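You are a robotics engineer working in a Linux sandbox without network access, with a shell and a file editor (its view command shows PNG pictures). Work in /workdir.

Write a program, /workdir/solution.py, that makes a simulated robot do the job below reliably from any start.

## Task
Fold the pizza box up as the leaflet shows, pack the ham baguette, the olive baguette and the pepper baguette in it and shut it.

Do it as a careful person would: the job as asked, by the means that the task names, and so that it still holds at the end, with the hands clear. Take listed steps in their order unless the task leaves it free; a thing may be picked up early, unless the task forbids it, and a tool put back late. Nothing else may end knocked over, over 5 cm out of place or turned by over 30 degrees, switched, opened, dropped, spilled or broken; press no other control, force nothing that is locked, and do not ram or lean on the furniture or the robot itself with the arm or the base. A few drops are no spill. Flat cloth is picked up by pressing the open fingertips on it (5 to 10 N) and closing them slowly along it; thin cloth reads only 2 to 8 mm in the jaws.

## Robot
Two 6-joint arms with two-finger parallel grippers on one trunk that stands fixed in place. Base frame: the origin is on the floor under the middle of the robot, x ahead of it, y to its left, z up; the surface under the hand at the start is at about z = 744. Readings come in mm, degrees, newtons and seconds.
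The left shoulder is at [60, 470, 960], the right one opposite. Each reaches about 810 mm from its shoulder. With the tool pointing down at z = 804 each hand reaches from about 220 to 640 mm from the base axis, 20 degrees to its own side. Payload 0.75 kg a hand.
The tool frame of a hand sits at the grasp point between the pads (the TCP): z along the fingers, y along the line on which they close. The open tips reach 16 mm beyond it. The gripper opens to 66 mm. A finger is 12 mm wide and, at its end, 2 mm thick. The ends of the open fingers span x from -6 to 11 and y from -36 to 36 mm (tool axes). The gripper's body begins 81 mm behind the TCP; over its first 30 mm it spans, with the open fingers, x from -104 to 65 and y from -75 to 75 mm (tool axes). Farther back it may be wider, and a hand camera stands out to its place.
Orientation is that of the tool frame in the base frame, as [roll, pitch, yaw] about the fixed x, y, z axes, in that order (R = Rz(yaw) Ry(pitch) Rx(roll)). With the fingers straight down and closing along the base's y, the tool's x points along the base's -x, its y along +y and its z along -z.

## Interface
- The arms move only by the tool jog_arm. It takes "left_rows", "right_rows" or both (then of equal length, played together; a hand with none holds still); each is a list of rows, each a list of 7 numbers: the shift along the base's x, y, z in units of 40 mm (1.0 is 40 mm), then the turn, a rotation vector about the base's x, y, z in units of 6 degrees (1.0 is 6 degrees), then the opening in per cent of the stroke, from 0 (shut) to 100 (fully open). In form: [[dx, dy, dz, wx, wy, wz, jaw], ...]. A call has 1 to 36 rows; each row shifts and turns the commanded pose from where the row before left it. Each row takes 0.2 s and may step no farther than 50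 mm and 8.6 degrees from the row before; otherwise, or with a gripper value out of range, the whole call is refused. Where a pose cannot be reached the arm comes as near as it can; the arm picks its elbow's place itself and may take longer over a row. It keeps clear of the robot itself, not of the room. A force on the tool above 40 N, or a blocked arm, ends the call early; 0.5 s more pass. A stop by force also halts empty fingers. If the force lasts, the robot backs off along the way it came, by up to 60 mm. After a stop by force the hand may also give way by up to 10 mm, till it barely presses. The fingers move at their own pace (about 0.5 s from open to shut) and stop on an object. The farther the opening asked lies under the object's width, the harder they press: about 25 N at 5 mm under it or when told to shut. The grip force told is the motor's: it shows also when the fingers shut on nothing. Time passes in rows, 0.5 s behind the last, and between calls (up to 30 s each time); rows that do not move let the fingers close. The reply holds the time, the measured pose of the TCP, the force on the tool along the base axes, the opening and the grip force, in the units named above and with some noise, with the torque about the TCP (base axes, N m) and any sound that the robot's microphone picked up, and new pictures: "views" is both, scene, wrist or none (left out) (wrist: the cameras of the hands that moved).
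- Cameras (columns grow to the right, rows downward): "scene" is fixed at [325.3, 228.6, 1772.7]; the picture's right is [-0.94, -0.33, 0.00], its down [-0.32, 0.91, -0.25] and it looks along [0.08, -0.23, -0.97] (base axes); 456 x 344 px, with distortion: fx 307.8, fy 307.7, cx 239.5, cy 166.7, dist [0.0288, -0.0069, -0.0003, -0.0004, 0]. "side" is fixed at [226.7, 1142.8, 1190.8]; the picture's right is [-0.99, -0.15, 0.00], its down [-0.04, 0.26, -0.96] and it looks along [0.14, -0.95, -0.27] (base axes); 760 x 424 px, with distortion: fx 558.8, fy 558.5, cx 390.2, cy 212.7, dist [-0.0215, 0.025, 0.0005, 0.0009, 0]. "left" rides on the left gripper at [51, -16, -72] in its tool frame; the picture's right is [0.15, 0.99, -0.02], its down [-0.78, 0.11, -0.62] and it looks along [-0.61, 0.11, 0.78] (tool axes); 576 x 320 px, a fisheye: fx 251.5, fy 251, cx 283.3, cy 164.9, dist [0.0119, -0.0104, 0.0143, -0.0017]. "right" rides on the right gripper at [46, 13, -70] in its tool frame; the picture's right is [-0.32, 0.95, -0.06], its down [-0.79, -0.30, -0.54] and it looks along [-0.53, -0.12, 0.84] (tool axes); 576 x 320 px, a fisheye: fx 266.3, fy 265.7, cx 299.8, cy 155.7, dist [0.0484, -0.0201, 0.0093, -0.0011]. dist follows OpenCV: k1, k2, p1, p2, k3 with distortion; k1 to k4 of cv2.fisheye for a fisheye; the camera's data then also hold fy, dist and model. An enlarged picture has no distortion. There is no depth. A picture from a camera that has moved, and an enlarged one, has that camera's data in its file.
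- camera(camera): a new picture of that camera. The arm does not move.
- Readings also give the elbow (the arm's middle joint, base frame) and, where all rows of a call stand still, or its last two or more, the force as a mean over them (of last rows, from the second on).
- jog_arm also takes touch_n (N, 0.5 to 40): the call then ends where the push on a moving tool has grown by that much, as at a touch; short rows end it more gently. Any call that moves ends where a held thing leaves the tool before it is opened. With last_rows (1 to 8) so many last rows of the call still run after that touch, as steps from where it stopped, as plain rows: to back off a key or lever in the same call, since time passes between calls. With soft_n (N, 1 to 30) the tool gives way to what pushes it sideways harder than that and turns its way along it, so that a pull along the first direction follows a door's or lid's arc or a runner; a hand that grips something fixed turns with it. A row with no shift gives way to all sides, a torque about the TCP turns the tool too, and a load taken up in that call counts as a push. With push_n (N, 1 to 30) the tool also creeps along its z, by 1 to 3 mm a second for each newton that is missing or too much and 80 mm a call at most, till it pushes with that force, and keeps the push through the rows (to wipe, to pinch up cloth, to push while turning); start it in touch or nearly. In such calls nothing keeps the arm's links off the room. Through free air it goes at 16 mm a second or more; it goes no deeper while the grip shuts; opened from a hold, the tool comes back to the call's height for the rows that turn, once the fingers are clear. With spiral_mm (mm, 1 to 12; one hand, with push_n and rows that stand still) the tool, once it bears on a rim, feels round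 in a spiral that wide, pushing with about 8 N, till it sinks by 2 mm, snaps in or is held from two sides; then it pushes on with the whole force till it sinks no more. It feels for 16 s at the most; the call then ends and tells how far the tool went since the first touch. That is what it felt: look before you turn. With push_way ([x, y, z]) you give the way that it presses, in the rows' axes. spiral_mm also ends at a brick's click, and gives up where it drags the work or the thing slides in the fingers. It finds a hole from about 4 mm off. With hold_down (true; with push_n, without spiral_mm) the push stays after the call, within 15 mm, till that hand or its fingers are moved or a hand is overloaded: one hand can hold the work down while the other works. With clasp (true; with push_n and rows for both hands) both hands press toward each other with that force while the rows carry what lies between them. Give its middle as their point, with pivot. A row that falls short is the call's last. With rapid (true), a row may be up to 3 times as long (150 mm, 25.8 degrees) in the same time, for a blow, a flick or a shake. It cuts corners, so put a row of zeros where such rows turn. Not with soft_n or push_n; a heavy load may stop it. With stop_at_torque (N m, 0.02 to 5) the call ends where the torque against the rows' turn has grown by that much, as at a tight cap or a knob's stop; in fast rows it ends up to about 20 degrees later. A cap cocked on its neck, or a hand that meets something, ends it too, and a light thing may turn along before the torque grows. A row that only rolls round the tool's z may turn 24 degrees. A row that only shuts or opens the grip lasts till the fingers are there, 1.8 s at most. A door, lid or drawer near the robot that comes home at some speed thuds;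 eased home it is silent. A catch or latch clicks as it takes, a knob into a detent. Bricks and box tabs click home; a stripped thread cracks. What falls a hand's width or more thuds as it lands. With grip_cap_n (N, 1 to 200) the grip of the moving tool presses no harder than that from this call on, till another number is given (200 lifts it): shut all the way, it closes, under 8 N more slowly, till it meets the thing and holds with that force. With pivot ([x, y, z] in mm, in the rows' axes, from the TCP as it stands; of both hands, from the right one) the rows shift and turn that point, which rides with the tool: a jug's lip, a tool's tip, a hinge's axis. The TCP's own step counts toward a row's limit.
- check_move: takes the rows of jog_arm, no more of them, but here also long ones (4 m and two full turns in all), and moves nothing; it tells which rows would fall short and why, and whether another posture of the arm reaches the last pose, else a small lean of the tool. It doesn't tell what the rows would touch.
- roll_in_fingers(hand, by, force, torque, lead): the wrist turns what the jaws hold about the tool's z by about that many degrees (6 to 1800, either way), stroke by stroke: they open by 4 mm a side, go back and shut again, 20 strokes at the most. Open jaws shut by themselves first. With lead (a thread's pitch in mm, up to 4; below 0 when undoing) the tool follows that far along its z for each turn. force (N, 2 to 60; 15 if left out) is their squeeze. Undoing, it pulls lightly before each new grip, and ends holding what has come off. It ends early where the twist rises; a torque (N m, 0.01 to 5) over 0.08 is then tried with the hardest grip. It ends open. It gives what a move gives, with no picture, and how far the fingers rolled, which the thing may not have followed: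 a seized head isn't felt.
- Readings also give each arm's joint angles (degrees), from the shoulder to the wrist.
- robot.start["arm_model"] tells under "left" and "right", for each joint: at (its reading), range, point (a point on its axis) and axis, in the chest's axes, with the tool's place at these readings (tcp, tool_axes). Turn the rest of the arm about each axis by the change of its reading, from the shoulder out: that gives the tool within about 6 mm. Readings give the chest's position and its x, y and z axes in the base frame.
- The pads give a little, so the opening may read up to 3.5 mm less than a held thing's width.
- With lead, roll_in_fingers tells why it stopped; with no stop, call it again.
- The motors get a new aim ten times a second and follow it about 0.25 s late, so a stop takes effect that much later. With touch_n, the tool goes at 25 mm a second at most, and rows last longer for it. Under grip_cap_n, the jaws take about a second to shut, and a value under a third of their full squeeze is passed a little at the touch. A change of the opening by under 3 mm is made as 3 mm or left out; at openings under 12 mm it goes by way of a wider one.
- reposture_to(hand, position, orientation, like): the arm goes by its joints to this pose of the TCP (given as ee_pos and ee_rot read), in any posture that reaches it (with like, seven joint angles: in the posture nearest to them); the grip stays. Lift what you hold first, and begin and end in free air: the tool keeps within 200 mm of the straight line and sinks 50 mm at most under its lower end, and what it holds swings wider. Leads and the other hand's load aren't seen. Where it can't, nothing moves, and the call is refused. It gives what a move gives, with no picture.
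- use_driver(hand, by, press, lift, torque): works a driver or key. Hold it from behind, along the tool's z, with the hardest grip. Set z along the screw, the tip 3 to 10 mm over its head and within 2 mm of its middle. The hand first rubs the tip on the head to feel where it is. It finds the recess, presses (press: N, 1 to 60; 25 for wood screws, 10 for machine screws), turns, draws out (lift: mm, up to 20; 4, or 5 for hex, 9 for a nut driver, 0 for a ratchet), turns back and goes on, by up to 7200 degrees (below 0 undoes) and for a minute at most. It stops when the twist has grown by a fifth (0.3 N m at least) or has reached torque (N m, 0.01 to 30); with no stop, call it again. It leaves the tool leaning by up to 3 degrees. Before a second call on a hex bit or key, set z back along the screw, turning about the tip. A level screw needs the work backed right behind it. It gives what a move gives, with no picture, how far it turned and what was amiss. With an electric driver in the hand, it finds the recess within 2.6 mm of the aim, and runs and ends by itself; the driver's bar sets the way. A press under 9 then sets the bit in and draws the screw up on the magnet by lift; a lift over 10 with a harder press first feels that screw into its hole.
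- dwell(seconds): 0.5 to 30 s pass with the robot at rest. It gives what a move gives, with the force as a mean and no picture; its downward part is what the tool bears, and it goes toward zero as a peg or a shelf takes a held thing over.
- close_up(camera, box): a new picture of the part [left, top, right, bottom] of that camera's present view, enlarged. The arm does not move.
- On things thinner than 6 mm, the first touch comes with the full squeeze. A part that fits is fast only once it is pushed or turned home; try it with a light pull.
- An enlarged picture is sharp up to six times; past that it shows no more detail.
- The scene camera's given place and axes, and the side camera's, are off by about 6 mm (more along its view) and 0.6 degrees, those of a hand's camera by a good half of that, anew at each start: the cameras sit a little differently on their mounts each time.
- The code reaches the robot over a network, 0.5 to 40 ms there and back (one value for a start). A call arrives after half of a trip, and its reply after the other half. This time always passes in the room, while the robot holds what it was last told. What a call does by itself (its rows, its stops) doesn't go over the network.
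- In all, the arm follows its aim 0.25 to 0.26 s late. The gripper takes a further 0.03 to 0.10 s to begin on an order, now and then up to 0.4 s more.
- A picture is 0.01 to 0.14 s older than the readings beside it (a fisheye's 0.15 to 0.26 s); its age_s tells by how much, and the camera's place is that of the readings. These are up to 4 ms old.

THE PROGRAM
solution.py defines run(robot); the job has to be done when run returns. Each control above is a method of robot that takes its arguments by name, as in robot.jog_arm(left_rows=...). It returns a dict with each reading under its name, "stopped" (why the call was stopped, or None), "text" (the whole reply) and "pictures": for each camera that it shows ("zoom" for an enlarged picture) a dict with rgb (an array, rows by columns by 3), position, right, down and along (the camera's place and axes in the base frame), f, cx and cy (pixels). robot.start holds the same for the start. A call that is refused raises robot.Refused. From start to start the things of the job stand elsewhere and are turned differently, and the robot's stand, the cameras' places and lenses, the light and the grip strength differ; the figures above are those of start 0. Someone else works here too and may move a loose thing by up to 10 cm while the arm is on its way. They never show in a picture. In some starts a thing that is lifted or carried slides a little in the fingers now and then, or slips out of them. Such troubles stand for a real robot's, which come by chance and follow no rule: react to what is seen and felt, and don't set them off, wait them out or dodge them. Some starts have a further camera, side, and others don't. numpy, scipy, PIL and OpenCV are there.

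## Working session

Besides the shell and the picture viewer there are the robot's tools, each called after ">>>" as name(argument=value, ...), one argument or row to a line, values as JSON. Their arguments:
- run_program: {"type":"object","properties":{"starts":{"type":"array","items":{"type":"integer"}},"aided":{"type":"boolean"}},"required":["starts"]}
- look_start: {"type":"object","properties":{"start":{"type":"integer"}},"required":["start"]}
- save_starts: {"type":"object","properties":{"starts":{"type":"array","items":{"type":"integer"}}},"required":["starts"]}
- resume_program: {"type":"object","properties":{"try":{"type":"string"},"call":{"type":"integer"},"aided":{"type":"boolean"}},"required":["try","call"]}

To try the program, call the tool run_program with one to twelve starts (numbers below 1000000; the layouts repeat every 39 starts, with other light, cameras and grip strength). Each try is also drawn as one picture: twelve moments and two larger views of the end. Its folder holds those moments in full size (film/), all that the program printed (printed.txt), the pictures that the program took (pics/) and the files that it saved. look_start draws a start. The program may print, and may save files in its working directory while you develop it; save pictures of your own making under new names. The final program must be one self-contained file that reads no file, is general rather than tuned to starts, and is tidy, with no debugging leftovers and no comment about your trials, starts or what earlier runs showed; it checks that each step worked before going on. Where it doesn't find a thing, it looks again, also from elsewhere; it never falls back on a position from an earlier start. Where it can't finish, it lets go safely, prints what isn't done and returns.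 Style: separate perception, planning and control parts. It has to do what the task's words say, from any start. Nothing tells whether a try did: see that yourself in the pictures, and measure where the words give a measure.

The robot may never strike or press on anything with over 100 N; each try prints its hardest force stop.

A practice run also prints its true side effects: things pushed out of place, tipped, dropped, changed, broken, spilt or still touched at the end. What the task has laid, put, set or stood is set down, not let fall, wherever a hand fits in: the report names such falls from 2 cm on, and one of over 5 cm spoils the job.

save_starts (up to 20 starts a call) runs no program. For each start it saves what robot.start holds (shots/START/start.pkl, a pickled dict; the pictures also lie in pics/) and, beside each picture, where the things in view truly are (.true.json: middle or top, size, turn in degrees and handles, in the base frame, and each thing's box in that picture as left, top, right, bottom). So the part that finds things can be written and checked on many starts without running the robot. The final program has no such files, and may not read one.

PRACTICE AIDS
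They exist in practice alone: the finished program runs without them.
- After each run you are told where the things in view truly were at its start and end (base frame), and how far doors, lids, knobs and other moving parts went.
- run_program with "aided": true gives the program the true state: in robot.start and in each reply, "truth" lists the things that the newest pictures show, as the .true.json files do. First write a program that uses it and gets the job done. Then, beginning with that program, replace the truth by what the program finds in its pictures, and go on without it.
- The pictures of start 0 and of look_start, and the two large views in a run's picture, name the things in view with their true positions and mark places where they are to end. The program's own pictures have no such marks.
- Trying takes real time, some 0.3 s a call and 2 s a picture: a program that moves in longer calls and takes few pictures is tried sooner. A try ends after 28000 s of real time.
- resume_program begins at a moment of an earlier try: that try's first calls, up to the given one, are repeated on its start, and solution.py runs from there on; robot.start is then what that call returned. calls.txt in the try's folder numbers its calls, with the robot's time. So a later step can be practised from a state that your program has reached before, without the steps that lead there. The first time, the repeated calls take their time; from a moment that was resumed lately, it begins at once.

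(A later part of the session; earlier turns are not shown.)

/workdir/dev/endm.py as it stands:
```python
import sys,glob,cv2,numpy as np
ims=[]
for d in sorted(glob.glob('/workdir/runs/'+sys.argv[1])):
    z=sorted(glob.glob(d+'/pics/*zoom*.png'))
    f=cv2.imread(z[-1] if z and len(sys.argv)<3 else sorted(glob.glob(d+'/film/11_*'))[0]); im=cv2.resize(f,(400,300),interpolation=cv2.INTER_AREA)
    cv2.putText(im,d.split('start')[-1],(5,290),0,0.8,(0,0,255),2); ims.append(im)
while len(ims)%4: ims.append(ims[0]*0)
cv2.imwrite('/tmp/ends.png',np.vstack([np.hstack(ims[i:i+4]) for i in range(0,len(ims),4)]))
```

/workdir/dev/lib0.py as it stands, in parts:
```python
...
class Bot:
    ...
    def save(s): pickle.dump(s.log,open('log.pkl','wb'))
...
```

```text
truly, at the start (base frame, mm): pizza box middle [369.0, -152.0, 743.0], turned 176.0 degrees; ham baguette middle [571.0, 272.0, 756.0], turned -39.0 degrees; pizza box inside top [369.0, -154.0, 745.0], turned 176.0 degrees; olive baguette middle [524.0, 221.0, 756.0], turned -59.0 degrees; pepper baguette middle [460.0, 165.0, 756.0], turned -30.0 degrees; pizza box right side middle [253.0, -144.0, 743.0], turned to 0.0 degrees (shut 90.0, open 0.0); pizza box front wall middle [377.0, -32.0, 743.0], turned to -0.0 degrees (shut 90.0, open 0.0); pizza box right front ear middle [262.0, -22.0, 743.0], turned to -0.0 degrees (shut 90.0, open 0.0); pizza box wall top middle [379.0, -4.0, 743.0], turned to -0.0 degrees (shut 90.0, open 0.0); pizza box back wall middle [360.0, -273.0, 743.0], turned to -0.0 degrees (shut 90.0, open 0.0); pizza box right back ear middle [245.0, -264.0, 743.0], turned to 0.0 degrees (shut 90.0, open 0.0); pizza box left side middle [484.0, -160.0, 743.0], turned to 0.0 degrees (shut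 90.0, open 0.0); pizza box inner wall middle [381.0, 22.0, 743.0], turned to 0.0 degrees (shut 90.0, open 0.0); baking tray middle [522.0, 211.0, 747.0], turned -43.0 degrees; pizza box left front ear middle [493.0, -38.0, 743.0], turned to -0.0 degrees (shut 90.0, open 0.0); pizza box left back ear middle [476.0, -280.0, 743.0], turned to 0.0 degrees (shut 90.0, open 0.0)
truly, at the end (base frame, mm): pizza box middle [359.0, -18.0, 743.0], turned -170.0 degrees; ham baguette middle [368.0, -79.0, 755.0], turned 10.0 degrees; pizza box inside top [359.0, -19.0, 745.0], turned -170.0 degrees; olive baguette middle [365.0, -33.0, 755.0], turned 10.0 degrees; pepper baguette middle [351.0, 32.0, 755.0], turned 9.0 degrees; baking tray middle [522.0, 211.0, 747.0], turned -43.0 degrees; leaflet middle [696.0, -234.0, 874.0], turned -88.0 degrees; pizza box back wall middle [375.0, -114.0, 767.0], turned to 87.4 degrees (shut 90.0, open 0.0); pizza box right back ear middle [311.0, -121.0, 767.0], turned to 89.4 degrees (shut 90.0, open 0.0); pizza box left back ear middle [438.0, -99.0, 767.0], turned to 89.4 degrees (shut 90.0, open 0.0); pizza box left front ear middle [404.0, 85.0, 768.0], turned to 89.6 degrees (shut 90.0, open 0.0); pizza box wall top middle [343.0, 74.0, 792.0], turned to 80.7 degrees (shut 90.0, open 0.0); pizza box front wall middle [342.0, 78.0, 767.0], turned to 89.5 degrees (shut 90.0, open 0.0); pizza box inner wall middle [343.0, 71.0, 769.0], turned to 98.3 degrees (shut 90.0, open 0.0); pizza box lid flap middle [344.0, 66.0, 767.0], turned to 85.8 degrees (shut 90.0, open 0.0); pizza box lid middle [360.0, -25.0, 789.0], turned to 93.9 degrees (shut 90.0, open 0.0)
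truly, parts that move: pizza box right side turns from 90 (shut) to 0 (open) degrees: 0 at the start, 0 to 152.2 on the way, 89.6 at the end; pizza box front wall turns from 90 (shut) to 0 (open) degrees: -0 at the start, -0 to 91 on the way, 89.5 at the end; pizza box right front ear turns from 90 (shut) to 0 (open) degrees: -0 at the start, -50 to 135.9 on the way, 89.6 at the end; pizza box wall top turns from 90 (shut) to 0 (open) degrees: -0 at the start, -0 to 97.7 on the way, 80.7 at the end; pizza box back wall turns from 90 (shut) to 0 (open) degrees: -0 at the start, -0.4 to 90.5 on the way, 87.4 at the end; pizza box right back ear turns from 90 (shut) to 0 (open) degrees: 0 at the start, -49.9 to 156.7 on the way, 89.4 at the end; pizza box left side turns from 90 (shut) to 0 (open) degrees: 0 at the start, 0 to 147 on the way, 89.4 at the end; pizza box inner wall turns from 90 (shut) to 0 (open) degrees: 0 at the start, 0 to 109.2 on the way, 98.3 at the end
The box is folded, packed and shut.

start 328: the program ran to its end; ended at 987 s after 583 calls; force stops 0; side effects: none; picture: runs/076_start328/film.png
truly, at the start (base frame, mm): pizza box middle [357.0, -84.0, 748.0], turned -165.0 degrees; ham baguette middle [400.0, 281.0, 761.0], turned -175.0 degrees; pizza box inside top [358.0, -86.0, 750.0], turned -165.0 degrees; olive baguette middle [343.0, 227.0, 761.0], turned -16.0 degrees; pepper baguette middle [448.0, 360.0, 761.0], turned 153.0 degrees; baking tray middle [391.0, 289.0, 752.0], turned -35.0 degrees; pizza box front wall middle [326.0, 32.0, 748.0], turned to -0.0 degrees (shut 90.0, open 0.0); pizza box right front ear middle [214.0, 5.0, 748.0], turned to -0.0 degrees (shut 90.0, open 0.0); pizza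 box wall top middle [319.0, 59.0, 748.0], turned to -0.0 degrees (shut 90.0, open 0.0); pizza box right side middle [245.0, -114.0, 748.0], turned to 0.0 degrees (shut 90.0, open 0.0); pizza box inner wall middle [313.0, 85.0, 748.0], turned to 0.0 degrees (shut 90.0, open 0.0); pizza box left front ear middle [438.0, 63.0, 748.0], turned to -0.0 degrees (shut 90.0, open 0.0); pizza box left side middle [469.0, -55.0, 748.0], turned to 0.0 degrees (shut 90.0, open 0.0); pizza box back wall middle [388.0, -201.0, 748.0], turned to -0.0 degrees (shut 90.0, open 0.0); pizza box right back ear middle [276.0, -230.0, 748.0], turned to 0.0 degrees (shut 90.0, open 0.0); pizza box left back ear middle [499.0, -171.0, 748.0], turned to 0.0 degrees (shut 90.0, open 0.0)
truly, at the end (base frame, mm): pizza box middle [331.0, -9.0, 748.0], turned -173.0 degrees; ham baguette middle [336.0, -69.0, 760.0], turned -174.0 degrees; pizza box inside top [331.0, -10.0, 750.0], turned -173.0 degrees; olive baguette middle [331.0, -12.0, 760.0], turned 6.0 degrees; pepper baguette middle [323.0, 46.0, 760.0], turned -175.0 degrees; baking tray middle [391.0, 289.0, 752.0], turned -35.0 degrees; pizza box back wall middle [343.0, -106.0, 772.0], turned to 87.5 degrees (shut 90.0, open 0.0); pizza box left front ear middle [381.0, 92.0, 773.0], turned to 89.6 degrees (shut 90.0, open 0.0); pizza box wall top middle [319.0, 84.0, 797.0], turned to 81.1 degrees (shut 90.0, open 0.0); pizza box left back ear middle [407.0, -93.0, 773.0], turned to 89.6 degrees (shut 90.0, open 0.0); pizza box right back ear middle [278.0, -110.0, 773.0], turned to 89.5 degrees (shut 90.0, open 0.0); pizza box front wall middle [319.0, 87.0, 772.0], turned to 89.5 degrees (shut 90.0, open 0.0); pizza box inner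 wall middle [320.0, 80.0, 774.0], turned to 97.9 degrees (shut 90.0, open 0.0); pizza box lid flap middle [320.0, 76.0, 773.0], turned to 86.2 degrees (shut 90.0, open 0.0); pizza box right front ear middle [257.0, 76.0, 773.0], turned to 89.6 degrees (shut 90.0, open 0.0)
truly, parts that move: pizza box front wall turns from 90 (shut) to 0 (open) degrees: -0 at the start, -0 to 90.6 on the way, 89.5 at the end; pizza box right front ear turns from 90 (shut) to 0 (open) degrees: -0 at the start, -64.9 to 131.7 on the way, 89.6 at the end; pizza box wall top turns from 90 (shut) to 0 (open) degrees: -0 at the start, -0 to 97.7 on the way, 81.1 at the end; pizza box right side turns from 90 (shut) to 0 (open) degrees: 0 at the start, 0 to 156.6 on the way, 89.4 at the end; pizza box inner wall turns from 90 (shut) to 0 (open) degrees: 0 at the start, 0 to 109.2 on the way, 97.9 at the end; pizza box left front ear turns from 90 (shut) to 0 (open) degrees: -0 at the start, -73.1 to 138.8 on the way, 89.6 at the end; pizza box left side turns from 90 (shut) to 0 (open) degrees: 0 at the start, 0 to 159.2 on the way, 89.4 at the end; pizza box back wall turns from 90 (shut) to 0 (open) degrees: -0 at the start, -0.8 to 90.5 on the way, 87.5 at the end
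The box is folded, packed and shut.

start 329: the program ran to its end; ended at 970 s after 567 calls; force stops 0; side effects: none; picture: runs/076_start329/film.png
truly, at the start (base frame, mm): pizza box middle [300.0, -99.0, 747.0], turned 173.0 degrees; ham baguette middle [395.0, 303.0, 760.0], turned 19.0 degrees; pizza box inside top [299.0, -101.0, 749.0], turned 173.0 degrees; olive baguette middle [455.0, 191.0, 760.0], turned 31.0 degrees; pepper baguette middle [427.0, 250.0, 760.0], turned 8.0 degrees; baking tray middle [427.0, 250.0, 751.0], turned 30.0 degrees; pizza box left side middle [414.0, -114.0, 747.0], turned to 0.0 degrees (shut 90.0, open 0.0); pizza box front wall middle [314.0, 20.0, 747.0], turned to -0.0 degrees (shut 90.0, open 0.0); pizza box left front ear middle [429.0, 8.0, 747.0], turned to -0.0 degrees (shut 90.0, open 0.0); pizza box wall top middle [318.0, 48.0, 747.0], turned to -0.0 degrees (shut 90.0, open 0.0); pizza box inner wall middle [321.0, 74.0, 747.0], turned to 0.0 degrees (shut 90.0, open 0.0); pizza box back wall middle [285.0, -219.0, 747.0], turned to -0.0 degrees (shut 90.0, open 0.0); pizza box left back ear middle [399.0, -233.0, 747.0], turned to 0.0 degrees (shut 90.0, open 0.0); pizza box right side middle [185.0, -85.0, 747.0], turned to 0.0 degrees (shut 90.0, open 0.0); pizza box right front ear middle [200.0, 36.0, 747.0], turned to -0.0 degrees (shut 90.0, open 0.0); leaflet middle [622.0, -175.0, 879.0], turned -107.0 degrees
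truly, at the end (base frame, mm): pizza box middle [361.0, -47.0, 747.0], turned 167.0 degrees; ham baguette middle [345.0, -108.0, 759.0], turned -13.0 degrees; pizza box inside top [360.0, -49.0, 749.0], turned 167.0 degrees; olive baguette middle [357.0, -54.0, 759.0], turned -12.0 degrees; pepper baguette middle [370.0, 3.0, 759.0], turned -14.0 degrees; baking tray middle [427.0, 250.0, 751.0], turned 30.0 degrees; pizza box left back ear middle [403.0, -153.0, 772.0], turned to 89.5 degrees (shut 90.0, open 0.0); leaflet middle [623.0, -176.0, 879.0], turned -107.0 degrees; pizza box back wall middle [339.0, -142.0, 772.0], turned to 89.4 degrees (shut 90.0, open 0.0); pizza box left lid wing middle [444.0, -69.0, 774.0], turned to 93.9 degrees (shut 90.0, open 0.0); pizza box left side middle [450.0, -68.0, 772.0], turned to 89.3 degrees (shut 90.0, open 0.0); pizza box lid middle [359.0, -52.0, 793.0], turned to 92.0 degrees (shut 90.0, open 0.0); pizza box wall top middle [382.0, 44.0, 796.0], turned to 81.5 degrees (shut 90.0, open 0.0); pizza box front wall middle [382.0, 47.0, 772.0], turned to 89.5 degrees (shut 90.0, open 0.0); pizza box right front ear middle [321.0, 58.0, 772.0], turned to 89.6 degrees (shut 90.0, open 0.0); pizza box inner wall middle [381.0, 40.0, 773.0], turned to 97.6 degrees (shut 90.0, open 0.0)
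truly, parts that move: pizza box left side turns from 90 (shut) to 0 (open) degrees: 0 at the start, 0 to 156.8 on the way, 89.3 at the end; pizza box front wall turns from 90 (shut) to 0 (open) degrees: -0 at the start, -0 to 91.4 on the way, 89.5 at the end; pizza box left front ear turns from 90 (shut) to 0 (open) degrees: -0 at the start, -64.1 to 140.2 on the way, 89.6 at the end; pizza box wall top turns from 90 (shut) to 0 (open) degrees: -0 at the start, -0 to 97.8 on the way, 81.5 at the end; pizza box inner wall turns from 90 (shut) to 0 (open) degrees: 0 at the start, 0 to 108.3 on the way, 97.6 at the end; pizza box back wall turns from 90 (shut) to 0 (open) degrees: -0 at the start, -0.6 to 90.5 on the way, 89.4 at the end; pizza box left back ear turns from 90 (shut) to 0 (open) degrees: 0 at the start, -64 to 145.4 on the way, 89.5 at the end; pizza box right side turns from 90 (shut) to 0 (open) degrees: 0 at the start, 0 to 145.5 on the way, 89.5 at the end
The box is folded, packed and shut.

start 330: the program ran to its end; ended at 1001 s after 588 calls; force stops 0; side effects: none; picture: runs/076_start330/film.png
truly, at the start (base frame, mm): pizza box middle [443.0, -120.0, 738.0], turned -160.0 degrees; ham baguette middle [476.0, 158.0, 750.0], turned -132.0 degrees; pizza box inside top [443.0, -121.0, 740.0], turned -160.0 degrees; olive baguette middle [388.0, 191.0, 750.0], turned -99.0 degrees; pepper baguette middle [545.0, 131.0, 750.0], turned -104.0 degrees; baking tray middle [471.0, 170.0, 742.0], turned 69.0 degrees; pizza box right side middle [334.0, -158.0, 738.0], turned to -0.0 degrees (shut 90.0, open 0.0); pizza box right front ear middle [293.0, -43.0, 738.0], turned to -0.0 degrees (shut 90.0, open 0.0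); pizza box inner wall middle [384.0, 45.0, 738.0], turned to 0.0 degrees (shut 90.0, open 0.0); pizza box right back ear middle [374.0, -272.0, 738.0], turned to 0.0 degrees (shut 90.0, open 0.0); pizza box wall top middle [393.0, 20.0, 738.0], turned to 0.0 degrees (shut 90.0, open 0.0); pizza box front wall middle [403.0, -6.0, 738.0], turned to -0.0 degrees (shut 90.0, open 0.0); pizza box left front ear middle [511.0, 34.0, 738.0], turned to 0.0 degrees (shut 90.0, open 0.0); pizza box back wall middle [483.0, -234.0, 738.0], turned to 0.0 degrees (shut 90.0, open 0.0); pizza box left side middle [552.0, -81.0, 738.0], turned to 0.0 degrees (shut 90.0, open 0.0); pizza box right lid wing middle [423.0, -381.0, 738.0], turned to 0.0 degrees (shut 90.0, open 0.0)
truly, at the end (base frame, mm): pizza box middle [373.0, -38.0, 738.0], turned -180.0 degrees; ham baguette middle [370.0, -99.0, 749.0], turned -180.0 degrees; pizza box inside top [373.0, -40.0, 740.0], turned -180.0 degrees; olive baguette middle [374.0, -39.0, 749.0], turned 1.0 degrees; pepper baguette middle [374.0, 17.0, 749.0], turned 0.0 degrees; baking tray middle [470.0, 171.0, 742.0], turned 69.0 degrees; pizza box back wall middle [374.0, -135.0, 762.0], turned to 88.2 degrees (shut 90.0, open 0.0); pizza box left back ear middle [438.0, -131.0, 762.0], turned to 89.4 degrees (shut 90.0, open 0.0); pizza box right back ear middle [309.0, -130.0, 762.0], turned to 92.0 degrees (shut 90.0, open 0.0); leaflet middle [754.0, -303.0, 869.0], turned -77.0 degrees; pizza box wall top middle [373.0, 55.0, 787.0], turned to 80.2 degrees (shut 90.0, open 0.0); pizza box lid middle [373.0, -45.0, 785.0], turned to 92.6 degrees (shut 90.0, open 0.0); pizza box left front ear middle [436.0, 56.0, 762.0],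 turned to 89.6 degrees (shut 90.0, open 0.0); pizza box front wall middle [373.0, 59.0, 762.0], turned to 89.5 degrees (shut 90.0, open 0.0); pizza box inner wall middle [373.0, 52.0, 764.0], turned to 98.8 degrees (shut 90.0, open 0.0); pizza box lid flap middle [373.0, 47.0, 764.0], turned to 87.3 degrees (shut 90.0, open 0.0)
truly, parts that move: pizza box right side turns from 90 (shut) to 0 (open) degrees: -0 at the start, -0 to 150 on the way, 89.3 at the end; pizza box right front ear turns from 90 (shut) to 0 (open) degrees: -0 at the start, -41.6 to 132.3 on the way, 89.6 at the end; pizza box inner wall turns from 90 (shut) to 0 (open) degrees: 0 at the start, 0 to 109.3 on the way, 98.8 at the end; pizza box right back ear turns from 90 (shut) to 0 (open) degrees: 0 at the start, -41.6 to 157.3 on the way, 92 at the end; pizza box wall top turns from 90 (shut) to 0 (open) degrees: 0 at the start, 0 to 97.9 on the way, 80.2 at the end; pizza box front wall turns from 90 (shut) to 0 (open) degrees: -0 at the start, -0 to 90.5 on the way, 89.5 at the end; pizza box left front ear turns from 90 (shut) to 0 (open) degrees: 0 at the start, -74.1 to 135.3 on the way, 89.6 at the end; pizza box back wall turns from 90 (shut) to 0 (open) degrees: 0 at the start, -0.5 to 90.5 on the way, 88.2 at the end
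The box is folded, packed and shut.

start 331: the program ran to its end; ended at 968 s after 569 calls; force stops 0; side effects: none; picture: runs/076_start331/film.png
truly, at the start (base frame, mm): pizza box middle [315.0, 10.0, 746.0], turned -175.0 degrees; ham baguette middle [548.0, 291.0, 759.0], turned 79.0 degrees; pizza box inside top [316.0, 8.0, 748.0], turned -175.0 degrees; olive baguette middle [402.0, 313.0, 759.0], turned -116.0 degrees; pepper baguette middle [472.0, 295.0, 759.0], turned -113.0 degrees; pizza box right side middle [200.0, 0.0, 746.0], turned to 0.0 degrees (shut 90.0, open 0.0); pizza box back wall middle [325.0, -111.0, 746.0], turned to -0.0 degrees (shut 90.0, open 0.0); pizza box front wall middle [306.0, 130.0, 746.0], turned to -0.0 degrees (shut 90.0, open 0.0); pizza box left side middle [431.0, 19.0, 746.0], turned to 0.0 degrees (shut 90.0, open 0.0); pizza box right back ear middle [210.0, -119.0, 746.0], turned to 0.0 degrees (shut 90.0, open 0.0); pizza box wall top middle [304.0, 157.0, 746.0], turned to -0.0 degrees (shut 90.0, open 0.0); pizza box right front ear middle [190.0, 122.0, 746.0], turned to -0.0 degrees (shut 90.0, open 0.0); pizza box left back ear middle [440.0, -101.0, 746.0], turned to 0.0 degrees (shut 90.0, open 0.0); pizza box inner wall middle [301.0, 184.0, 746.0], turned to 0.0 degrees (shut 90.0, open 0.0); baking tray middle [477.0, 305.0, 750.0], turned -106.0 degrees; pizza box left front ear middle [421.0, 141.0, 746.0], turned to -0.0 degrees (shut 90.0, open 0.0)
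truly, at the end (base frame, mm): pizza box middle [331.0, 36.0, 746.0], turned 176.0 degrees; ham baguette middle [326.0, -25.0, 758.0], turned -4.0 degrees; pizza box inside top [330.0, 34.0, 748.0], turned 176.0 degrees; olive baguette middle [327.0, 32.0, 758.0], turned 177.0 degrees; pepper baguette middle [334.0, 92.0, 758.0], turned 176.0 degrees; baking tray middle [473.0, 306.0, 750.0], turned -106.0 degrees; pizza box wall top middle [337.0, 129.0, 795.0], turned to 81.5 degrees (shut 90.0, open 0.0); pizza box left front ear middle [399.0, 125.0, 770.0], turned to 89.6 degrees (shut 90.0, open 0.0); pizza box front wall middle [337.0, 132.0, 770.0], turned to 89.5 degrees (shut 90.0, open 0.0); pizza box lid flap middle [336.0, 121.0, 777.0], turned to 88.0 degrees (shut 90.0, open 0.0); pizza box inner wall middle [337.0, 125.0, 772.0], turned to 97.6 degrees (shut 90.0, open 0.0); pizza box right front ear middle [274.0, 133.0, 771.0], turned to 89.6 degrees (shut 90.0, open 0.0); pizza box left back ear middle [389.0, -62.0, 770.0], turned to 89.4 degrees (shut 90.0, open 0.0); pizza box back wall middle [324.0, -62.0, 770.0], turned to 87.7 degrees (shut 90.0, open 0.0); leaflet middle [628.0, -63.0, 877.0], turned -83.0 degrees; pizza box lid middle [330.0, 29.0, 795.0], turned to 91.6 degrees (shut 90.0, open 0.0)
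truly, parts that move: pizza box right side turns from 90 (shut) to 0 (open) degrees: 0 at the start, 0 to 154.4 on the way, 89 at the end; pizza box back wall turns from 90 (shut) to 0 (open) degrees: -0 at the start, -1.1 to 90.5 on the way, 87.7 at the end; pizza box front wall turns from 90 (shut) to 0 (open) degrees: -0 at the start, -0 to 90.6 on the way, 89.5 at the end; pizza box left side turns from 90 (shut) to 0 (open) degrees: 0 at the start, 0 to 158.5 on the way, 89.6 at the end; pizza box right back ear turns from 90 (shut) to 0 (open) degrees: 0 at the start, -56.5 to 164.8 on the way, 92.6 at the end; pizza box wall top turns from 90 (shut) to 0 (open) degrees: -0 at the start, -0 to 98.3 on the way, 81.5 at the end; pizza box right front ear turns from 90 (shut) to 0 (open) degrees: -0 at the start, -56.6 to 139.7 on the way, 89.6 at the end; pizza box left back ear turns from 90 (shut) to 0 (open) degrees: 0 at the start, -71 to 139.1 on the way, 89.4 at the end
Trouble in packing the pepper baguette: stopped in row 5 (left hand): the held thing left the tool; the commanded pose is now the measured one
The box is folded, packed and shut.

start 332: the program ran to its end; ended at 1087 s after 608 calls; force stops 0; side effects: none; picture: runs/076_start332/film.png
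truly, at the start (base frame, mm): pizza box middle [297.0, -181.0, 741.0], turned -170.0 degrees; ham baguette middle [246.0, 326.0, 754.0], turned 46.0 degrees; pizza box inside top [297.0, -183.0, 743.0], turned -170.0 degrees; olive baguette middle [365.0, 220.0, 754.0], turned 47.0 degrees; pepper baguette middle [294.0, 284.0, 754.0], turned -135.0 degrees; pizza box left front ear middle [390.0, -41.0, 741.0], turned to -0.0 degrees (shut 90.0, open 0.0); pizza box front wall middle [277.0, -62.0, 741.0], turned to -0.0 degrees (shut 90.0, open 0.0); pizza box wall top middle [272.0, -35.0, 741.0], turned to -0.0 degrees (shut 90.0, open 0.0); pizza box left side middle [411.0, -162.0, 741.0], turned to 0.0 degrees (shut 90.0, open 0.0); pizza box inner wall middle [268.0, -8.0, 741.0], turned to 0.0 degrees (shut 90.0, open 0.0); baking tray middle [299.0, 272.0, 745.0], turned 45.0 degrees; pizza box right front ear middle [162.0, -80.0, 741.0], turned to -0.0 degrees (shut 90.0, open 0.0); leaflet middle [623.0, -76.0, 872.0], turned -70.0 degrees; pizza box right side middle [183.0, -200.0, 741.0], turned to 0.0 degrees (shut 90.0, open 0.0); pizza box left back ear middle [431.0, -280.0, 741.0], turned to 0.0 degrees (shut 90.0, open 0.0); pizza box back wall middle [317.0, -300.0, 741.0], turned to -0.0 degrees (shut 90.0, open 0.0)
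truly, at the end (base frame, mm): pizza box middle [302.0, -4.0, 741.0], turned 178.0 degrees; ham baguette middle [296.0, -65.0, 753.0], turned -2.0 degrees; pizza box inside top [302.0, -5.0, 743.0], turned 178.0 degrees; olive baguette middle [303.0, -14.0, 753.0], turned -2.0 degrees; pepper baguette middle [304.0, 48.0, 753.0], turned 177.0 degrees; baking tray middle [295.0, 274.0, 745.0], turned 45.0 degrees; pizza box left back ear middle [363.0, -99.0, 765.0], turned to 89.4 degrees (shut 90.0, open 0.0); pizza box wall top middle [305.0, 90.0, 790.0], turned to 80.6 degrees (shut 90.0, open 0.0); pizza box back wall middle [298.0, -101.0, 765.0], turned to 87.4 degrees (shut 90.0, open 0.0); pizza box left front ear middle [368.0, 87.0, 765.0], turned to 89.6 degrees (shut 90.0, open 0.0); pizza box front wall middle [305.0, 93.0, 765.0], turned to 89.5 degrees (shut 90.0, open 0.0); pizza box inner wall middle [305.0, 86.0, 767.0], turned to 98.5 degrees (shut 90.0, open 0.0); pizza box lid flap middle [305.0, 82.0, 770.0], turned to 87.1 degrees (shut 90.0, open 0.0); leaflet middle [623.0, -76.0, 872.0], turned -70.0 degrees; pizza box right back ear middle [233.0, -94.0, 765.0], turned to 89.6 degrees (shut 90.0, open 0.0); pizza box right front ear middle [243.0, 92.0, 766.0], turned to 89.6 degrees (shut 90.0, open 0.0)
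truly, parts that move: pizza box left front ear turns from 90 (shut) to 0 (open) degrees: -0 at the start, -73.1 to 136.3 on the way, 89.6 at the end; pizza box front wall turns from 90 (shut) to 0 (open) degrees: -0 at the start, -0 to 90.6 on the way, 89.5 at the end; pizza box wall top turns from 90 (shut) to 0 (open) degrees: -0 at the start, -0 to 97.8 on the way, 80.6 at the end; pizza box left side turns from 90 (shut) to 0 (open) degrees: 0 at the start, 0 to 159.2 on the way, 89.5 at the end; pizza box inner wall turns from 90 (shut) to 0 (open) degrees: 0 at the start, 0 to 109.6 on the way, 98.5 at the end; pizza box right front ear turns from 90 (shut) to 0 (open) degrees: -0 at the start, -24.7 to 130 on the way, 89.6 at the end; pizza box right side turns from 90 (shut) to 0 (open) degrees: 0 at the start, 0 to 145 on the way, 89.2 at the end; pizza box left back ear turns from 90 (shut) to 0 (open) degrees: 0 at the start, -73.1 to 146.3 on the way, 89.4 at the end
The box is folded, packed and shut.

start 333: the program ran to its end; ended at 982 s after 565 calls; force stops 0; side effects: none; picture: runs/076_start333/film.png
truly, at the start (base frame, mm): pizza box middle [355.0, -60.0, 748.0], turned 171.0 degrees; ham baguette middle [499.0, 243.0, 760.0], turned -113.0 degrees; pizza box inside top [355.0, -62.0, 749.0], turned 171.0 degrees; olive baguette middle [333.0, 329.0, 760.0], turned 86.0 degrees; pepper baguette middle [428.0, 274.0, 760.0], turned -122.0 degrees; baking tray middle [415.0, 285.0, 751.0], turned -119.0 degrees; pizza box inner wall middle [381.0, 113.0, 748.0], turned to 0.0 degrees (shut 90.0, open 0.0); pizza box right side middle [241.0, -43.0, 748.0], turned to 0.0 degrees (shut 90.0, open 0.0); pizza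 box right back ear middle [223.0, -162.0, 748.0], turned to 0.0 degrees (shut 90.0, open 0.0); pizza box wall top middle [377.0, 87.0, 748.0], turned to -0.0 degrees (shut 90.0, open 0.0); pizza box back wall middle [337.0, -179.0, 748.0], turned to -0.0 degrees (shut 90.0, open 0.0); pizza box right front ear middle [259.0, 78.0, 748.0], turned to -0.0 degrees (shut 90.0, open 0.0); pizza box front wall middle [373.0, 60.0, 748.0], turned to -0.0 degrees (shut 90.0, open 0.0); pizza box left side middle [469.0, -77.0, 748.0], turned to 0.0 degrees (shut 90.0, open 0.0); pizza box left back ear middle [451.0, -196.0, 748.0], turned to 0.0 degrees (shut 90.0, open 0.0); pizza box left front ear middle [487.0, 44.0, 748.0], turned to -0.0 degrees (shut 90.0, open 0.0)
truly, at the end (base frame, mm): pizza box middle [374.0, -36.0, 748.0], turned -175.0 degrees; ham baguette middle [383.0, -101.0, 759.0], turned -176.0 degrees; pizza box inside top [374.0, -37.0, 749.0], turned -175.0 degrees; olive baguette middle [380.0, -53.0, 759.0], turned 2.0 degrees; pepper baguette middle [373.0, 16.0, 759.0], turned -173.0 degrees; baking tray middle [412.0, 287.0, 751.0], turned -119.0 degrees; pizza box back wall middle [382.0, -133.0, 772.0], turned to 87.5 degrees (shut 90.0, open 0.0); leaflet middle [659.0, -186.0, 879.0], turned -106.0 degrees; pizza box left back ear middle [446.0, -123.0, 772.0], turned to 89.6 degrees (shut 90.0, open 0.0); pizza box right back ear middle [317.0, -134.0, 772.0], turned to 89.4 degrees (shut 90.0, open 0.0); pizza box wall top middle [366.0, 57.0, 796.0], turned to 81.9 degrees (shut 90.0, open 0.0); pizza box left front ear middle [428.0, 63.0, 772.0], turned to 89.6 degrees (shut 90.0, open 0.0); pizza box lid middle [374.0, -43.0,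 793.0], turned to 94.0 degrees (shut 90.0, open 0.0); pizza box front wall middle [366.0, 61.0, 772.0], turned to 89.5 degrees (shut 90.0, open 0.0); pizza box inner wall middle [366.0, 54.0, 773.0], turned to 97.2 degrees (shut 90.0, open 0.0); pizza box lid flap middle [367.0, 49.0, 771.0], turned to 85.7 degrees (shut 90.0, open 0.0)
truly, parts that move: pizza box inner wall turns from 90 (shut) to 0 (open) degrees: 0 at the start, 0 to 109.4 on the way, 97.2 at the end; pizza box right side turns from 90 (shut) to 0 (open) degrees: 0 at the start, 0 to 152.7 on the way, 89.5 at the end; pizza box right back ear turns from 90 (shut) to 0 (open) degrees: 0 at the start, -50.7 to 141.7 on the way, 89.4 at the end; pizza box wall top turns from 90 (shut) to 0 (open) degrees: -0 at the start, -0 to 98.3 on the way, 81.9 at the end; pizza box back wall turns from 90 (shut) to 0 (open) degrees: -0 at the start, -0.6 to 90.5 on the way, 87.5 at the end; pizza box right front ear turns from 90 (shut) to 0 (open) degrees: -0 at the start, -50.7 to 148 on the way, 89.6 at the end; pizza box front wall turns from 90 (shut) to 0 (open) degrees: -0 at the start, -0 to 91 on the way, 89.5 at the end; pizza box left side turns from 90 (shut) to 0 (open) degrees: 0 at the start, 0 to 158.9 on the way, 89.5 at the end
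The box is folded, packed and shut.

start 334: the program ran to its end; ended at 924 s after 541 calls; force stops 0; side effects: none; picture: runs/076_start334/film.png
truly, at the start (base frame, mm): pizza box middle [351.0, -126.0, 746.0], turned 162.0 degrees; ham baguette middle [502.0, 174.0, 758.0], turned 65.0 degrees; pizza box inside top [351.0, -128.0, 747.0], turned 162.0 degrees; olive baguette middle [452.0, 204.0, 758.0], turned -116.0 degrees; pepper baguette middle [378.0, 245.0, 758.0], turned 65.0 degrees; pizza box right side middle [241.0, -91.0, 746.0], turned to 0.0 degrees (shut 90.0, open 0.0); pizza box back wall middle [315.0, -241.0, 746.0], turned to -0.0 degrees (shut 90.0, open 0.0); pizza box left side middle [461.0, -161.0, 746.0], turned to 0.0 degrees (shut 90.0, open 0.0); pizza box right back ear middle [205.0, -206.0, 746.0], turned to 0.0 degrees (shut 90.0, open 0.0); pizza box front wall middle [388.0, -11.0, 746.0], turned to -0.0 degrees (shut 90.0, open 0.0); pizza box left back ear middle [425.0, -276.0, 746.0], turned to 0.0 degrees (shut 90.0, open 0.0); pizza box wall top middle [396.0, 15.0, 746.0], turned to -0.0 degrees (shut 90.0, open 0.0); pizza box right front ear middle [278.0, 25.0, 746.0], turned to -0.0 degrees (shut 90.0, open 0.0); pizza box left front ear middle [498.0, -45.0, 746.0], turned to -0.0 degrees (shut 90.0, open 0.0); pizza box inner wall middle [404.0, 41.0, 746.0], turned to 0.0 degrees (shut 90.0, open 0.0); pizza box lid middle [280.0, -351.0, 746.0], turned to 0.0 degrees (shut 90.0, open 0.0)
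truly, at the end (base frame, mm): pizza box middle [332.0, -62.0, 746.0], turned 172.0 degrees; ham baguette middle [324.0, -124.0, 757.0], turned -8.0 degrees; pizza box inside top [331.0, -63.0, 747.0], turned 172.0 degrees; olive baguette middle [326.0, -75.0, 757.0], turned 171.0 degrees; pepper baguette middle [343.0, -11.0, 757.0], turned -8.0 degrees; leaflet middle [661.0, -300.0, 877.0], turned -97.0 degrees; baking tray middle [432.0, 212.0, 750.0], turned -119.0 degrees; pizza box left back ear middle [383.0, -163.0, 770.0], turned to 89.8 degrees (shut 90.0, open 0.0); pizza box back wall middle [318.0, -157.0, 770.0], turned to 90.3 degrees (shut 90.0, open 0.0); pizza box right back ear middle [254.0, -145.0, 770.0], turned to 89.8 degrees (shut 90.0, open 0.0); pizza box left lid wing middle [416.0, -75.0, 775.0], turned to 94.6 degrees (shut 90.0, open 0.0); pizza box left side middle [423.0, -75.0, 770.0], turned to 89.1 degrees (shut 90.0, open 0.0); pizza box lid middle [331.0, -66.0, 793.0], turned to 89.9 degrees (shut 90.0, open 0.0); pizza box wall top middle [345.0, 31.0, 794.0], turned to 81.2 degrees (shut 90.0, open 0.0)
truly, parts that move: pizza box right side turns from 90 (shut) to 0 (open) degrees: 0 at the start, 0 to 146.9 on the way, 89.1 at the end; pizza box back wall turns from 90 (shut) to 0 (open) degrees: -0 at the start, -1.3 to 90.5 on the way, 90.3 at the end; pizza box left side turns from 90 (shut) to 0 (open) degrees: 0 at the start, 0 to 159 on the way, 89.1 at the end; pizza box right back ear turns from 90 (shut) to 0 (open) degrees: 0 at the start, -28.5 to 139.3 on the way, 89.8 at the end; pizza box front wall turns from 90 (shut) to 0 (open) degrees: -0 at the start, -0 to 91.3 on the way, 89.5 at the end; pizza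 box left back ear turns from 90 (shut) to 0 (open) degrees: 0 at the start, -72.3 to 145.5 on the way, 89.8 at the end; pizza box wall top turns from 90 (shut) to 0 (open) degrees: -0 at the start, -0 to 97.7 on the way, 81.2 at the end; pizza box right front ear turns from 90 (shut) to 0 (open) degrees: -0 at the start, -28.6 to 133.6 on the way, 89.6 at the end
The box is folded, packed and shut.

start 335: the program ran to its end; ended at 1026 s after 614 calls; force stops 2, the hardest at 49 N; side effects: none; picture: runs/076_start335/film.png
truly, at the start (base frame, mm): pizza box middle [341.0, -163.0, 751.0], turned -169.0 degrees; ham baguette middle [246.0, 321.0, 764.0], turned 61.0 degrees; pizza box inside top [341.0, -165.0, 753.0], turned -169.0 degrees; olive baguette middle [360.0, 214.0, 764.0], turned -152.0 degrees; pepper baguette middle [308.0, 289.0, 764.0], turned -121.0 degrees; baking tray middle [315.0, 270.0, 756.0], turned 57.0 degrees; pizza box front wall middle [317.0, -44.0, 751.0], turned to -0.0 degrees (shut 90.0, open 0.0); pizza box wall top middle [312.0, -18.0, 751.0], turned to -0.0 degrees (shut 90.0, open 0.0); pizza box left front ear middle [430.0, -20.0, 751.0], turned to -0.0 degrees (shut 90.0, open 0.0); pizza box inner wall middle [307.0, 9.0, 751.0], turned to 0.0 degrees (shut 90.0, open 0.0); pizza box left side middle [454.0, -141.0, 751.0], turned to 0.0 degrees (shut 90.0, open 0.0); pizza box right front ear middle [204.0, -65.0, 751.0], turned to -0.0 degrees (shut 90.0, open 0.0); pizza box right side middle [227.0, -185.0, 751.0], turned to 0.0 degrees (shut 90.0, open 0.0); pizza box back wall middle [364.0, -281.0, 751.0], turned to -0.0 degrees (shut 90.0, open 0.0); pizza box left back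 ear middle [477.0, -259.0, 751.0], turned to 0.0 degrees (shut 90.0, open 0.0); pizza box right back ear middle [251.0, -303.0, 751.0], turned to 0.0 degrees (shut 90.0, open 0.0)
truly, at the end (base frame, mm): pizza box middle [319.0, 1.0, 751.0], turned -176.0 degrees; ham baguette middle [322.0, -62.0, 763.0], turned 5.0 degrees; pizza box inside top [319.0, -1.0, 753.0], turned -176.0 degrees; olive baguette middle [312.0, -5.0, 763.0], turned -175.0 degrees; pepper baguette middle [313.0, 55.0, 763.0], turned -177.0 degrees; baking tray middle [318.0, 266.0, 756.0], turned 57.0 degrees; pizza box wall top middle [312.0, 94.0, 800.0], turned to 81.3 degrees (shut 90.0, open 0.0); pizza box left front ear middle [374.0, 99.0, 776.0], turned to 89.6 degrees (shut 90.0, open 0.0); pizza box left back ear middle [391.0, -88.0, 776.0], turned to 89.5 degrees (shut 90.0, open 0.0); pizza box back wall middle [327.0, -97.0, 776.0], turned to 88.0 degrees (shut 90.0, open 0.0); pizza box front wall middle [312.0, 97.0, 776.0], turned to 89.5 degrees (shut 90.0, open 0.0); pizza box inner wall middle [312.0, 90.0, 777.0], turned to 97.7 degrees (shut 90.0, open 0.0); pizza box lid flap middle [313.0, 86.0, 778.0], turned to 87.3 degrees (shut 90.0, open 0.0); pizza box right back ear middle [262.0, -97.0, 776.0], turned to 90.4 degrees (shut 90.0, open 0.0); pizza box right front ear middle [250.0, 89.0, 776.0], turned to 89.6 degrees (shut 90.0, open 0.0); leaflet middle [668.0, -73.0, 883.0], turned -99.0 degrees
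truly, parts that move: pizza box front wall turns from 90 (shut) to 0 (open) degrees: -0 at the start, -0 to 90.6 on the way, 89.5 at the end; pizza box wall top turns from 90 (shut) to 0 (open) degrees: -0 at the start, -0 to 98.1 on the way, 81.3 at the end; pizza box left front ear turns from 90 (shut) to 0 (open) degrees: -0 at the start, -73.8 to 142.3 on the way, 89.6 at the end; pizza box inner wall turns from 90 (shut) to 0 (open) degrees: 0 at the start, 0 to 109.3 on the way, 97.7 at the end; pizza box left side turns from 90 (shut) to 0 (open) degrees: 0 at the start, 0 to 159.4 on the way, 89.8 at the end; pizza box right front ear turns from 90 (shut) to 0 (open) degrees: -0 at the start, -68.6 to 135.7 on the way, 89.6 at the end; pizza box right side turns from 90 (shut) to 0 (open) degrees: 0 at the start, 0 to 157.9 on the way, 89.2 at the end; pizza box back wall turns from 90 (shut) to 0 (open) degrees: -0 at the start, -0.5 to 90.6 on the way, 88 at the end
Trouble in packing the ham baguette: stopped in row 12 (left hand): the force on the tool passed its limit at 49 N (the readings are from after the stop); the commanded pose is now the measured one
Trouble in packing the ham baguette: stopped in row 12 (left hand): the force on the tool passed its limit at 45 N (the readings are from after the stop); the commanded pose is now the measured one
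The box is folded, packed and shut.
```

```bash
cd /workdir && python3 dev/endm.py '076*' f && ls /tmp/ends.png; ls runs/076_start335; grep -n -i "force\|stop" runs/076_start335/calls.txt | head -20
```

```text
/tmp/ends.png
calls.txt
film
film.png
pics
printed.txt
solution.py
```

View /tmp/ends.png

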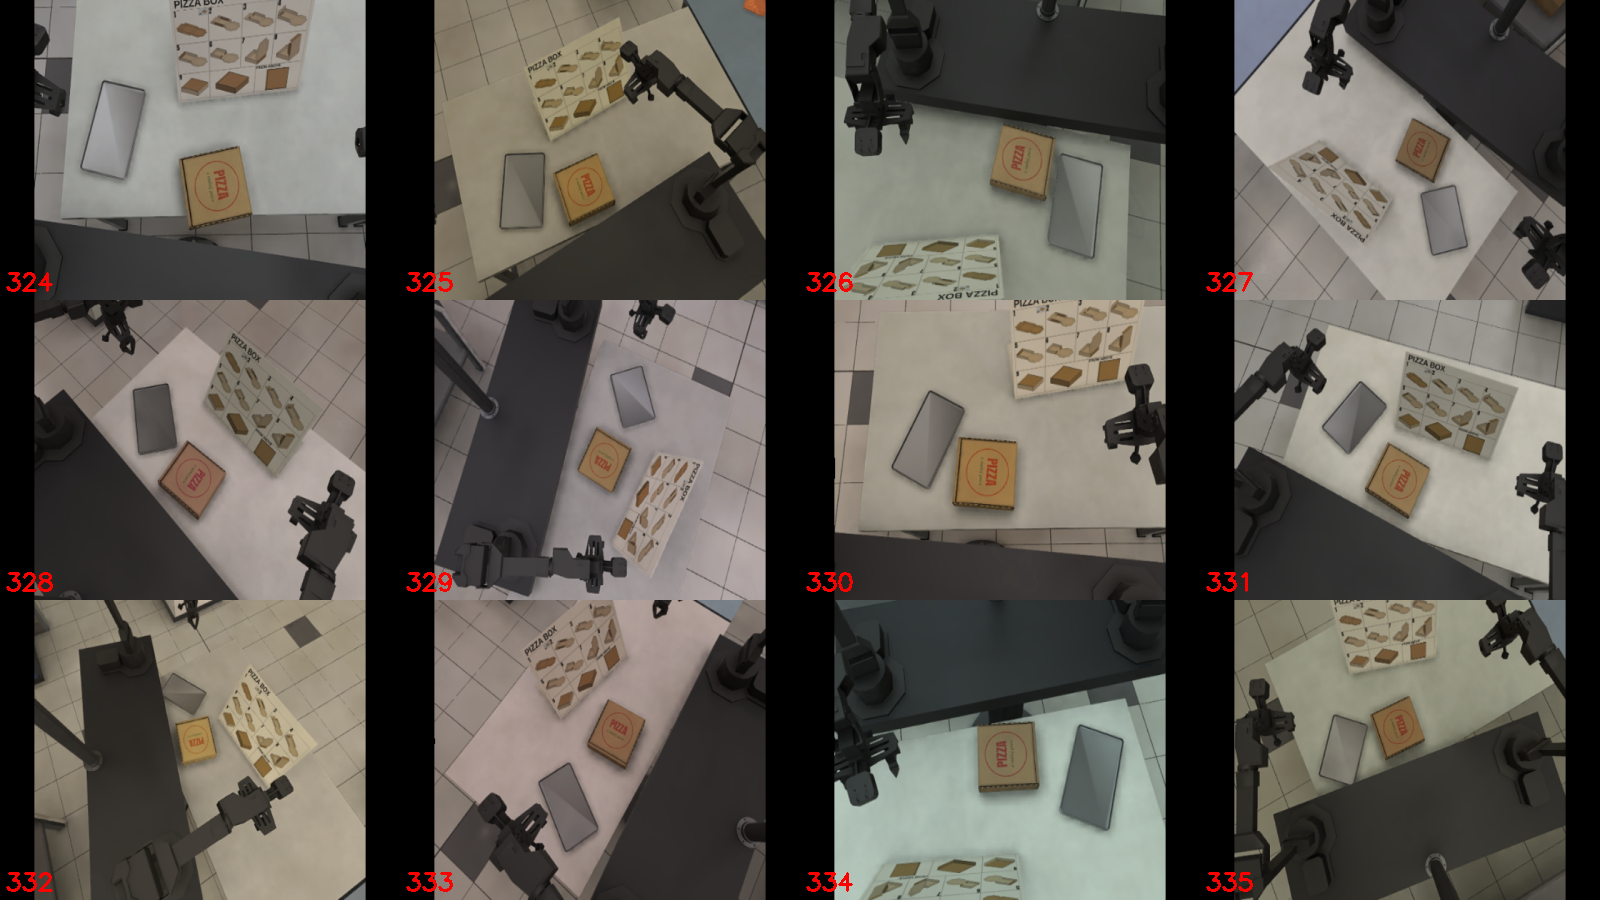

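```bash
cd /workdir && cat runs/076_start335/printed.txt; ls runs/076_start335/pics | wc -l; ls runs/076_start335/pics | tail -80 | tr '\n' ' '; echo; sed -n 1,3p runs/076_start335/calls.txt | cut -c1-200; grep -n "grip_cap" runs/076_start335/calls.txt | cut -c1-160 | head -40; sed -n '/def lie_of/,/def shut/p' src/g_job.py | head -110
```

```text
Trouble in packing the ham baguette: stopped in row 12 (left hand): the force on the tool passed its limit at 49 N (the readings are from after the stop); the commanded pose is now the measured one
Trouble in packing the ham baguette: stopped in row 12 (left hand): the force on the tool passed its limit at 45 N (the readings are from after the stop); the commanded pose is now the measured one
The box is folded, packed and shut.
416
547_left.json 547_left.png 550_left.json 550_left.png 556_zoom.json 556_zoom.png 557_scene.json 557_scene.png 558_zoom.json 558_zoom.png 561_left.json 561_left.png 564_left.json 564_left.png 569_zoom.json 569_zoom.png 570_left.json 570_left.png 574_zoom.json 574_zoom.png 575_scene.json 575_scene.png 576_zoom.json 576_zoom.png 579_left.json 579_left.png 582_left.json 582_left.png 587_zoom.json 587_zoom.png 588_left.json 588_left.png 592_zoom.json 592_zoom.png 593_scene.json 593_scene.png 594_zoom.json 594_zoom.png 597_left.json 597_left.png 600_left.json 600_left.png 605_zoom.json 605_zoom.png 606_left.json 606_left.png 610_zoom.json 610_zoom.png 611_scene.json 611_scene.png 612_zoom.json 612_zoom.png 615_zoom.json 615_zoom.png 616_left.json 616_left.png 617_right.json 617_right.png 642_zoom.json 642_zoom.png 643_left.json 643_left.png 646_zoom.json 646_zoom.png 647_left.json 647_left.png 650_zoom.json 650_zoom.png 651_right.json 651_right.png 654_zoom.json 654_zoom.png 655_right.json 655_right.png 658_zoom.json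 658_zoom.png 659_left.json 659_left.png 660_right.json 660_right.png 
1 3.6 s jog_arm
2 3.6 s camera
3 6.2 s close_up
    def lie_of(self, name):
        """A baguette's pose and slope, and points on the things that it may lie on or against."""
        others = [loaf_top(loaf) for other, loaf in self.loaves.items() if other != name]
        things = np.concatenate([self.box.surface(), *others])
        return *settled(self.loaves[name], self.eyes.overview.position, things), np.r_[things, self.tray_rim]

    def lies_packed(self, name):
        """Whether a baguette lies on the floor of the box, leaving room for the lid's wings and the next ones."""
        x, y, z = self.box.local(posed(loaf_outline(*LOAF[:2]), self.lie_of(name)[0])).T
        return (np.abs(x).max() < 80 and z.max() < LOAF[2] + 7
                and -100 < y.min() and y.max() < SLOTS[name] + LOAF[1] / 2 + 14)

    def pack(self, name):
        """Lay a baguette in its place in the box; it is put back if the box has gone meanwhile."""
        plan = self.plan(lambda planner: planner.for_packing(*self.lie_of(name), SLOTS[name], self.brush))
        (hand,), (stroke,), (loaf, slope, _) = plan.hands, plan.strokes, self.lie_of(name)
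        arm, (hover, *keys, _, _) = self.rig.arms[hand], in_base_frame(stroke.keys, plan.box)
        if self.tries % 3 == 2:
            keys[1] = lifted(keys[1], 5, step=5)  # above the tray's rim, which may have come between the jaws
        self.go({hand: hover})
        for stage in (0, 1):
            self.rig.call("dwell", seconds=0.5)
            seen = self.eyes.find_loaf(hand, loaf, slope)
            if seen is None:
                raise Trouble("it is not where it was")
            rot = rz(seen[3] - loaf[3])
            keys[:3] = [replace(key, tip=seen[:3] + rot @ (key.tip - loaf[:3]), rot=rot @ key.rot) for key in keys[:3]]
            loaf = seen
            self.run_keys(arm, [keys[stage]], None)
        way = [replace(key, gap=0.0) for key in keys[1:]]
        for ease in (0, 3, 6):
            if arm.width > WIDEST_LOAF:
                self.rig.follow(arm, [lifted(way[0], ease, step=25)] * 3, grip_cap_n=GENTLE_GRIP)
        self.rig.carry(arm, way[1:])
        try:
            self.look([hand])
        except Trouble:
            self.rig.carry(arm, way[::-1])
            raise
        above, down, away = in_base_frame(stroke.keys[-3:], self.box)
        self.rig.carry(arm, [replace(above, gap=0.0), lifted(down, -2, gap=0.0, step=6)])
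        loose = replace(arm.aim, gap=arm.width + 10)
        self.rig.follow(arm, [loose, loose, loose, replace(away, gap=loose.gap)])
        self.packed.add(name)
        self.look_round()

    # ---- shutting

    def is_shut(self):
        return not self.eyes.unsure and self.box.folds["back"] + self.box.folds["lid"] > 173.5

    def shut(self):
```

```bash
cd /workdir && ls runs/076_start335/pics | grep png | sed -n 158,178p | tr '\n' ' '; cat > /tmp/mm.py <<'E'
from PIL import Image, ImageDraw
import glob,os
fs=[f for f in sorted(glob.glob('runs/076_start335/pics/*.png')) if 528<=int(os.path.basename(f)[:3])<=570 and 'scene' not in f]
W,H=480,300
n=len(fs); c=4
im=Image.new('RGB',(W*c,H*((n+c-1)//c)))
for i,f in enumerate(fs):
    a=Image.open(f).convert('RGB'); a.thumbnail((W,H)); ImageDraw.Draw(a).text((4,4),os.path.basename(f),fill='red'); im.paste(a,(W*(i%c),H*(i//c)))
im.save('/tmp/m.png')
E
python3 /tmp/mm.py
```

```text
518_scene.png 519_zoom.png 522_zoom.png 523_right.png 529_zoom.png 530_right.png 533_left.png 536_left.png 542_zoom.png 543_scene.png 544_zoom.png 547_left.png 550_left.png 556_zoom.png 557_scene.png 558_zoom.png 561_left.png 564_left.png 569_zoom.png 570_left.png 574_zoom.png 
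```

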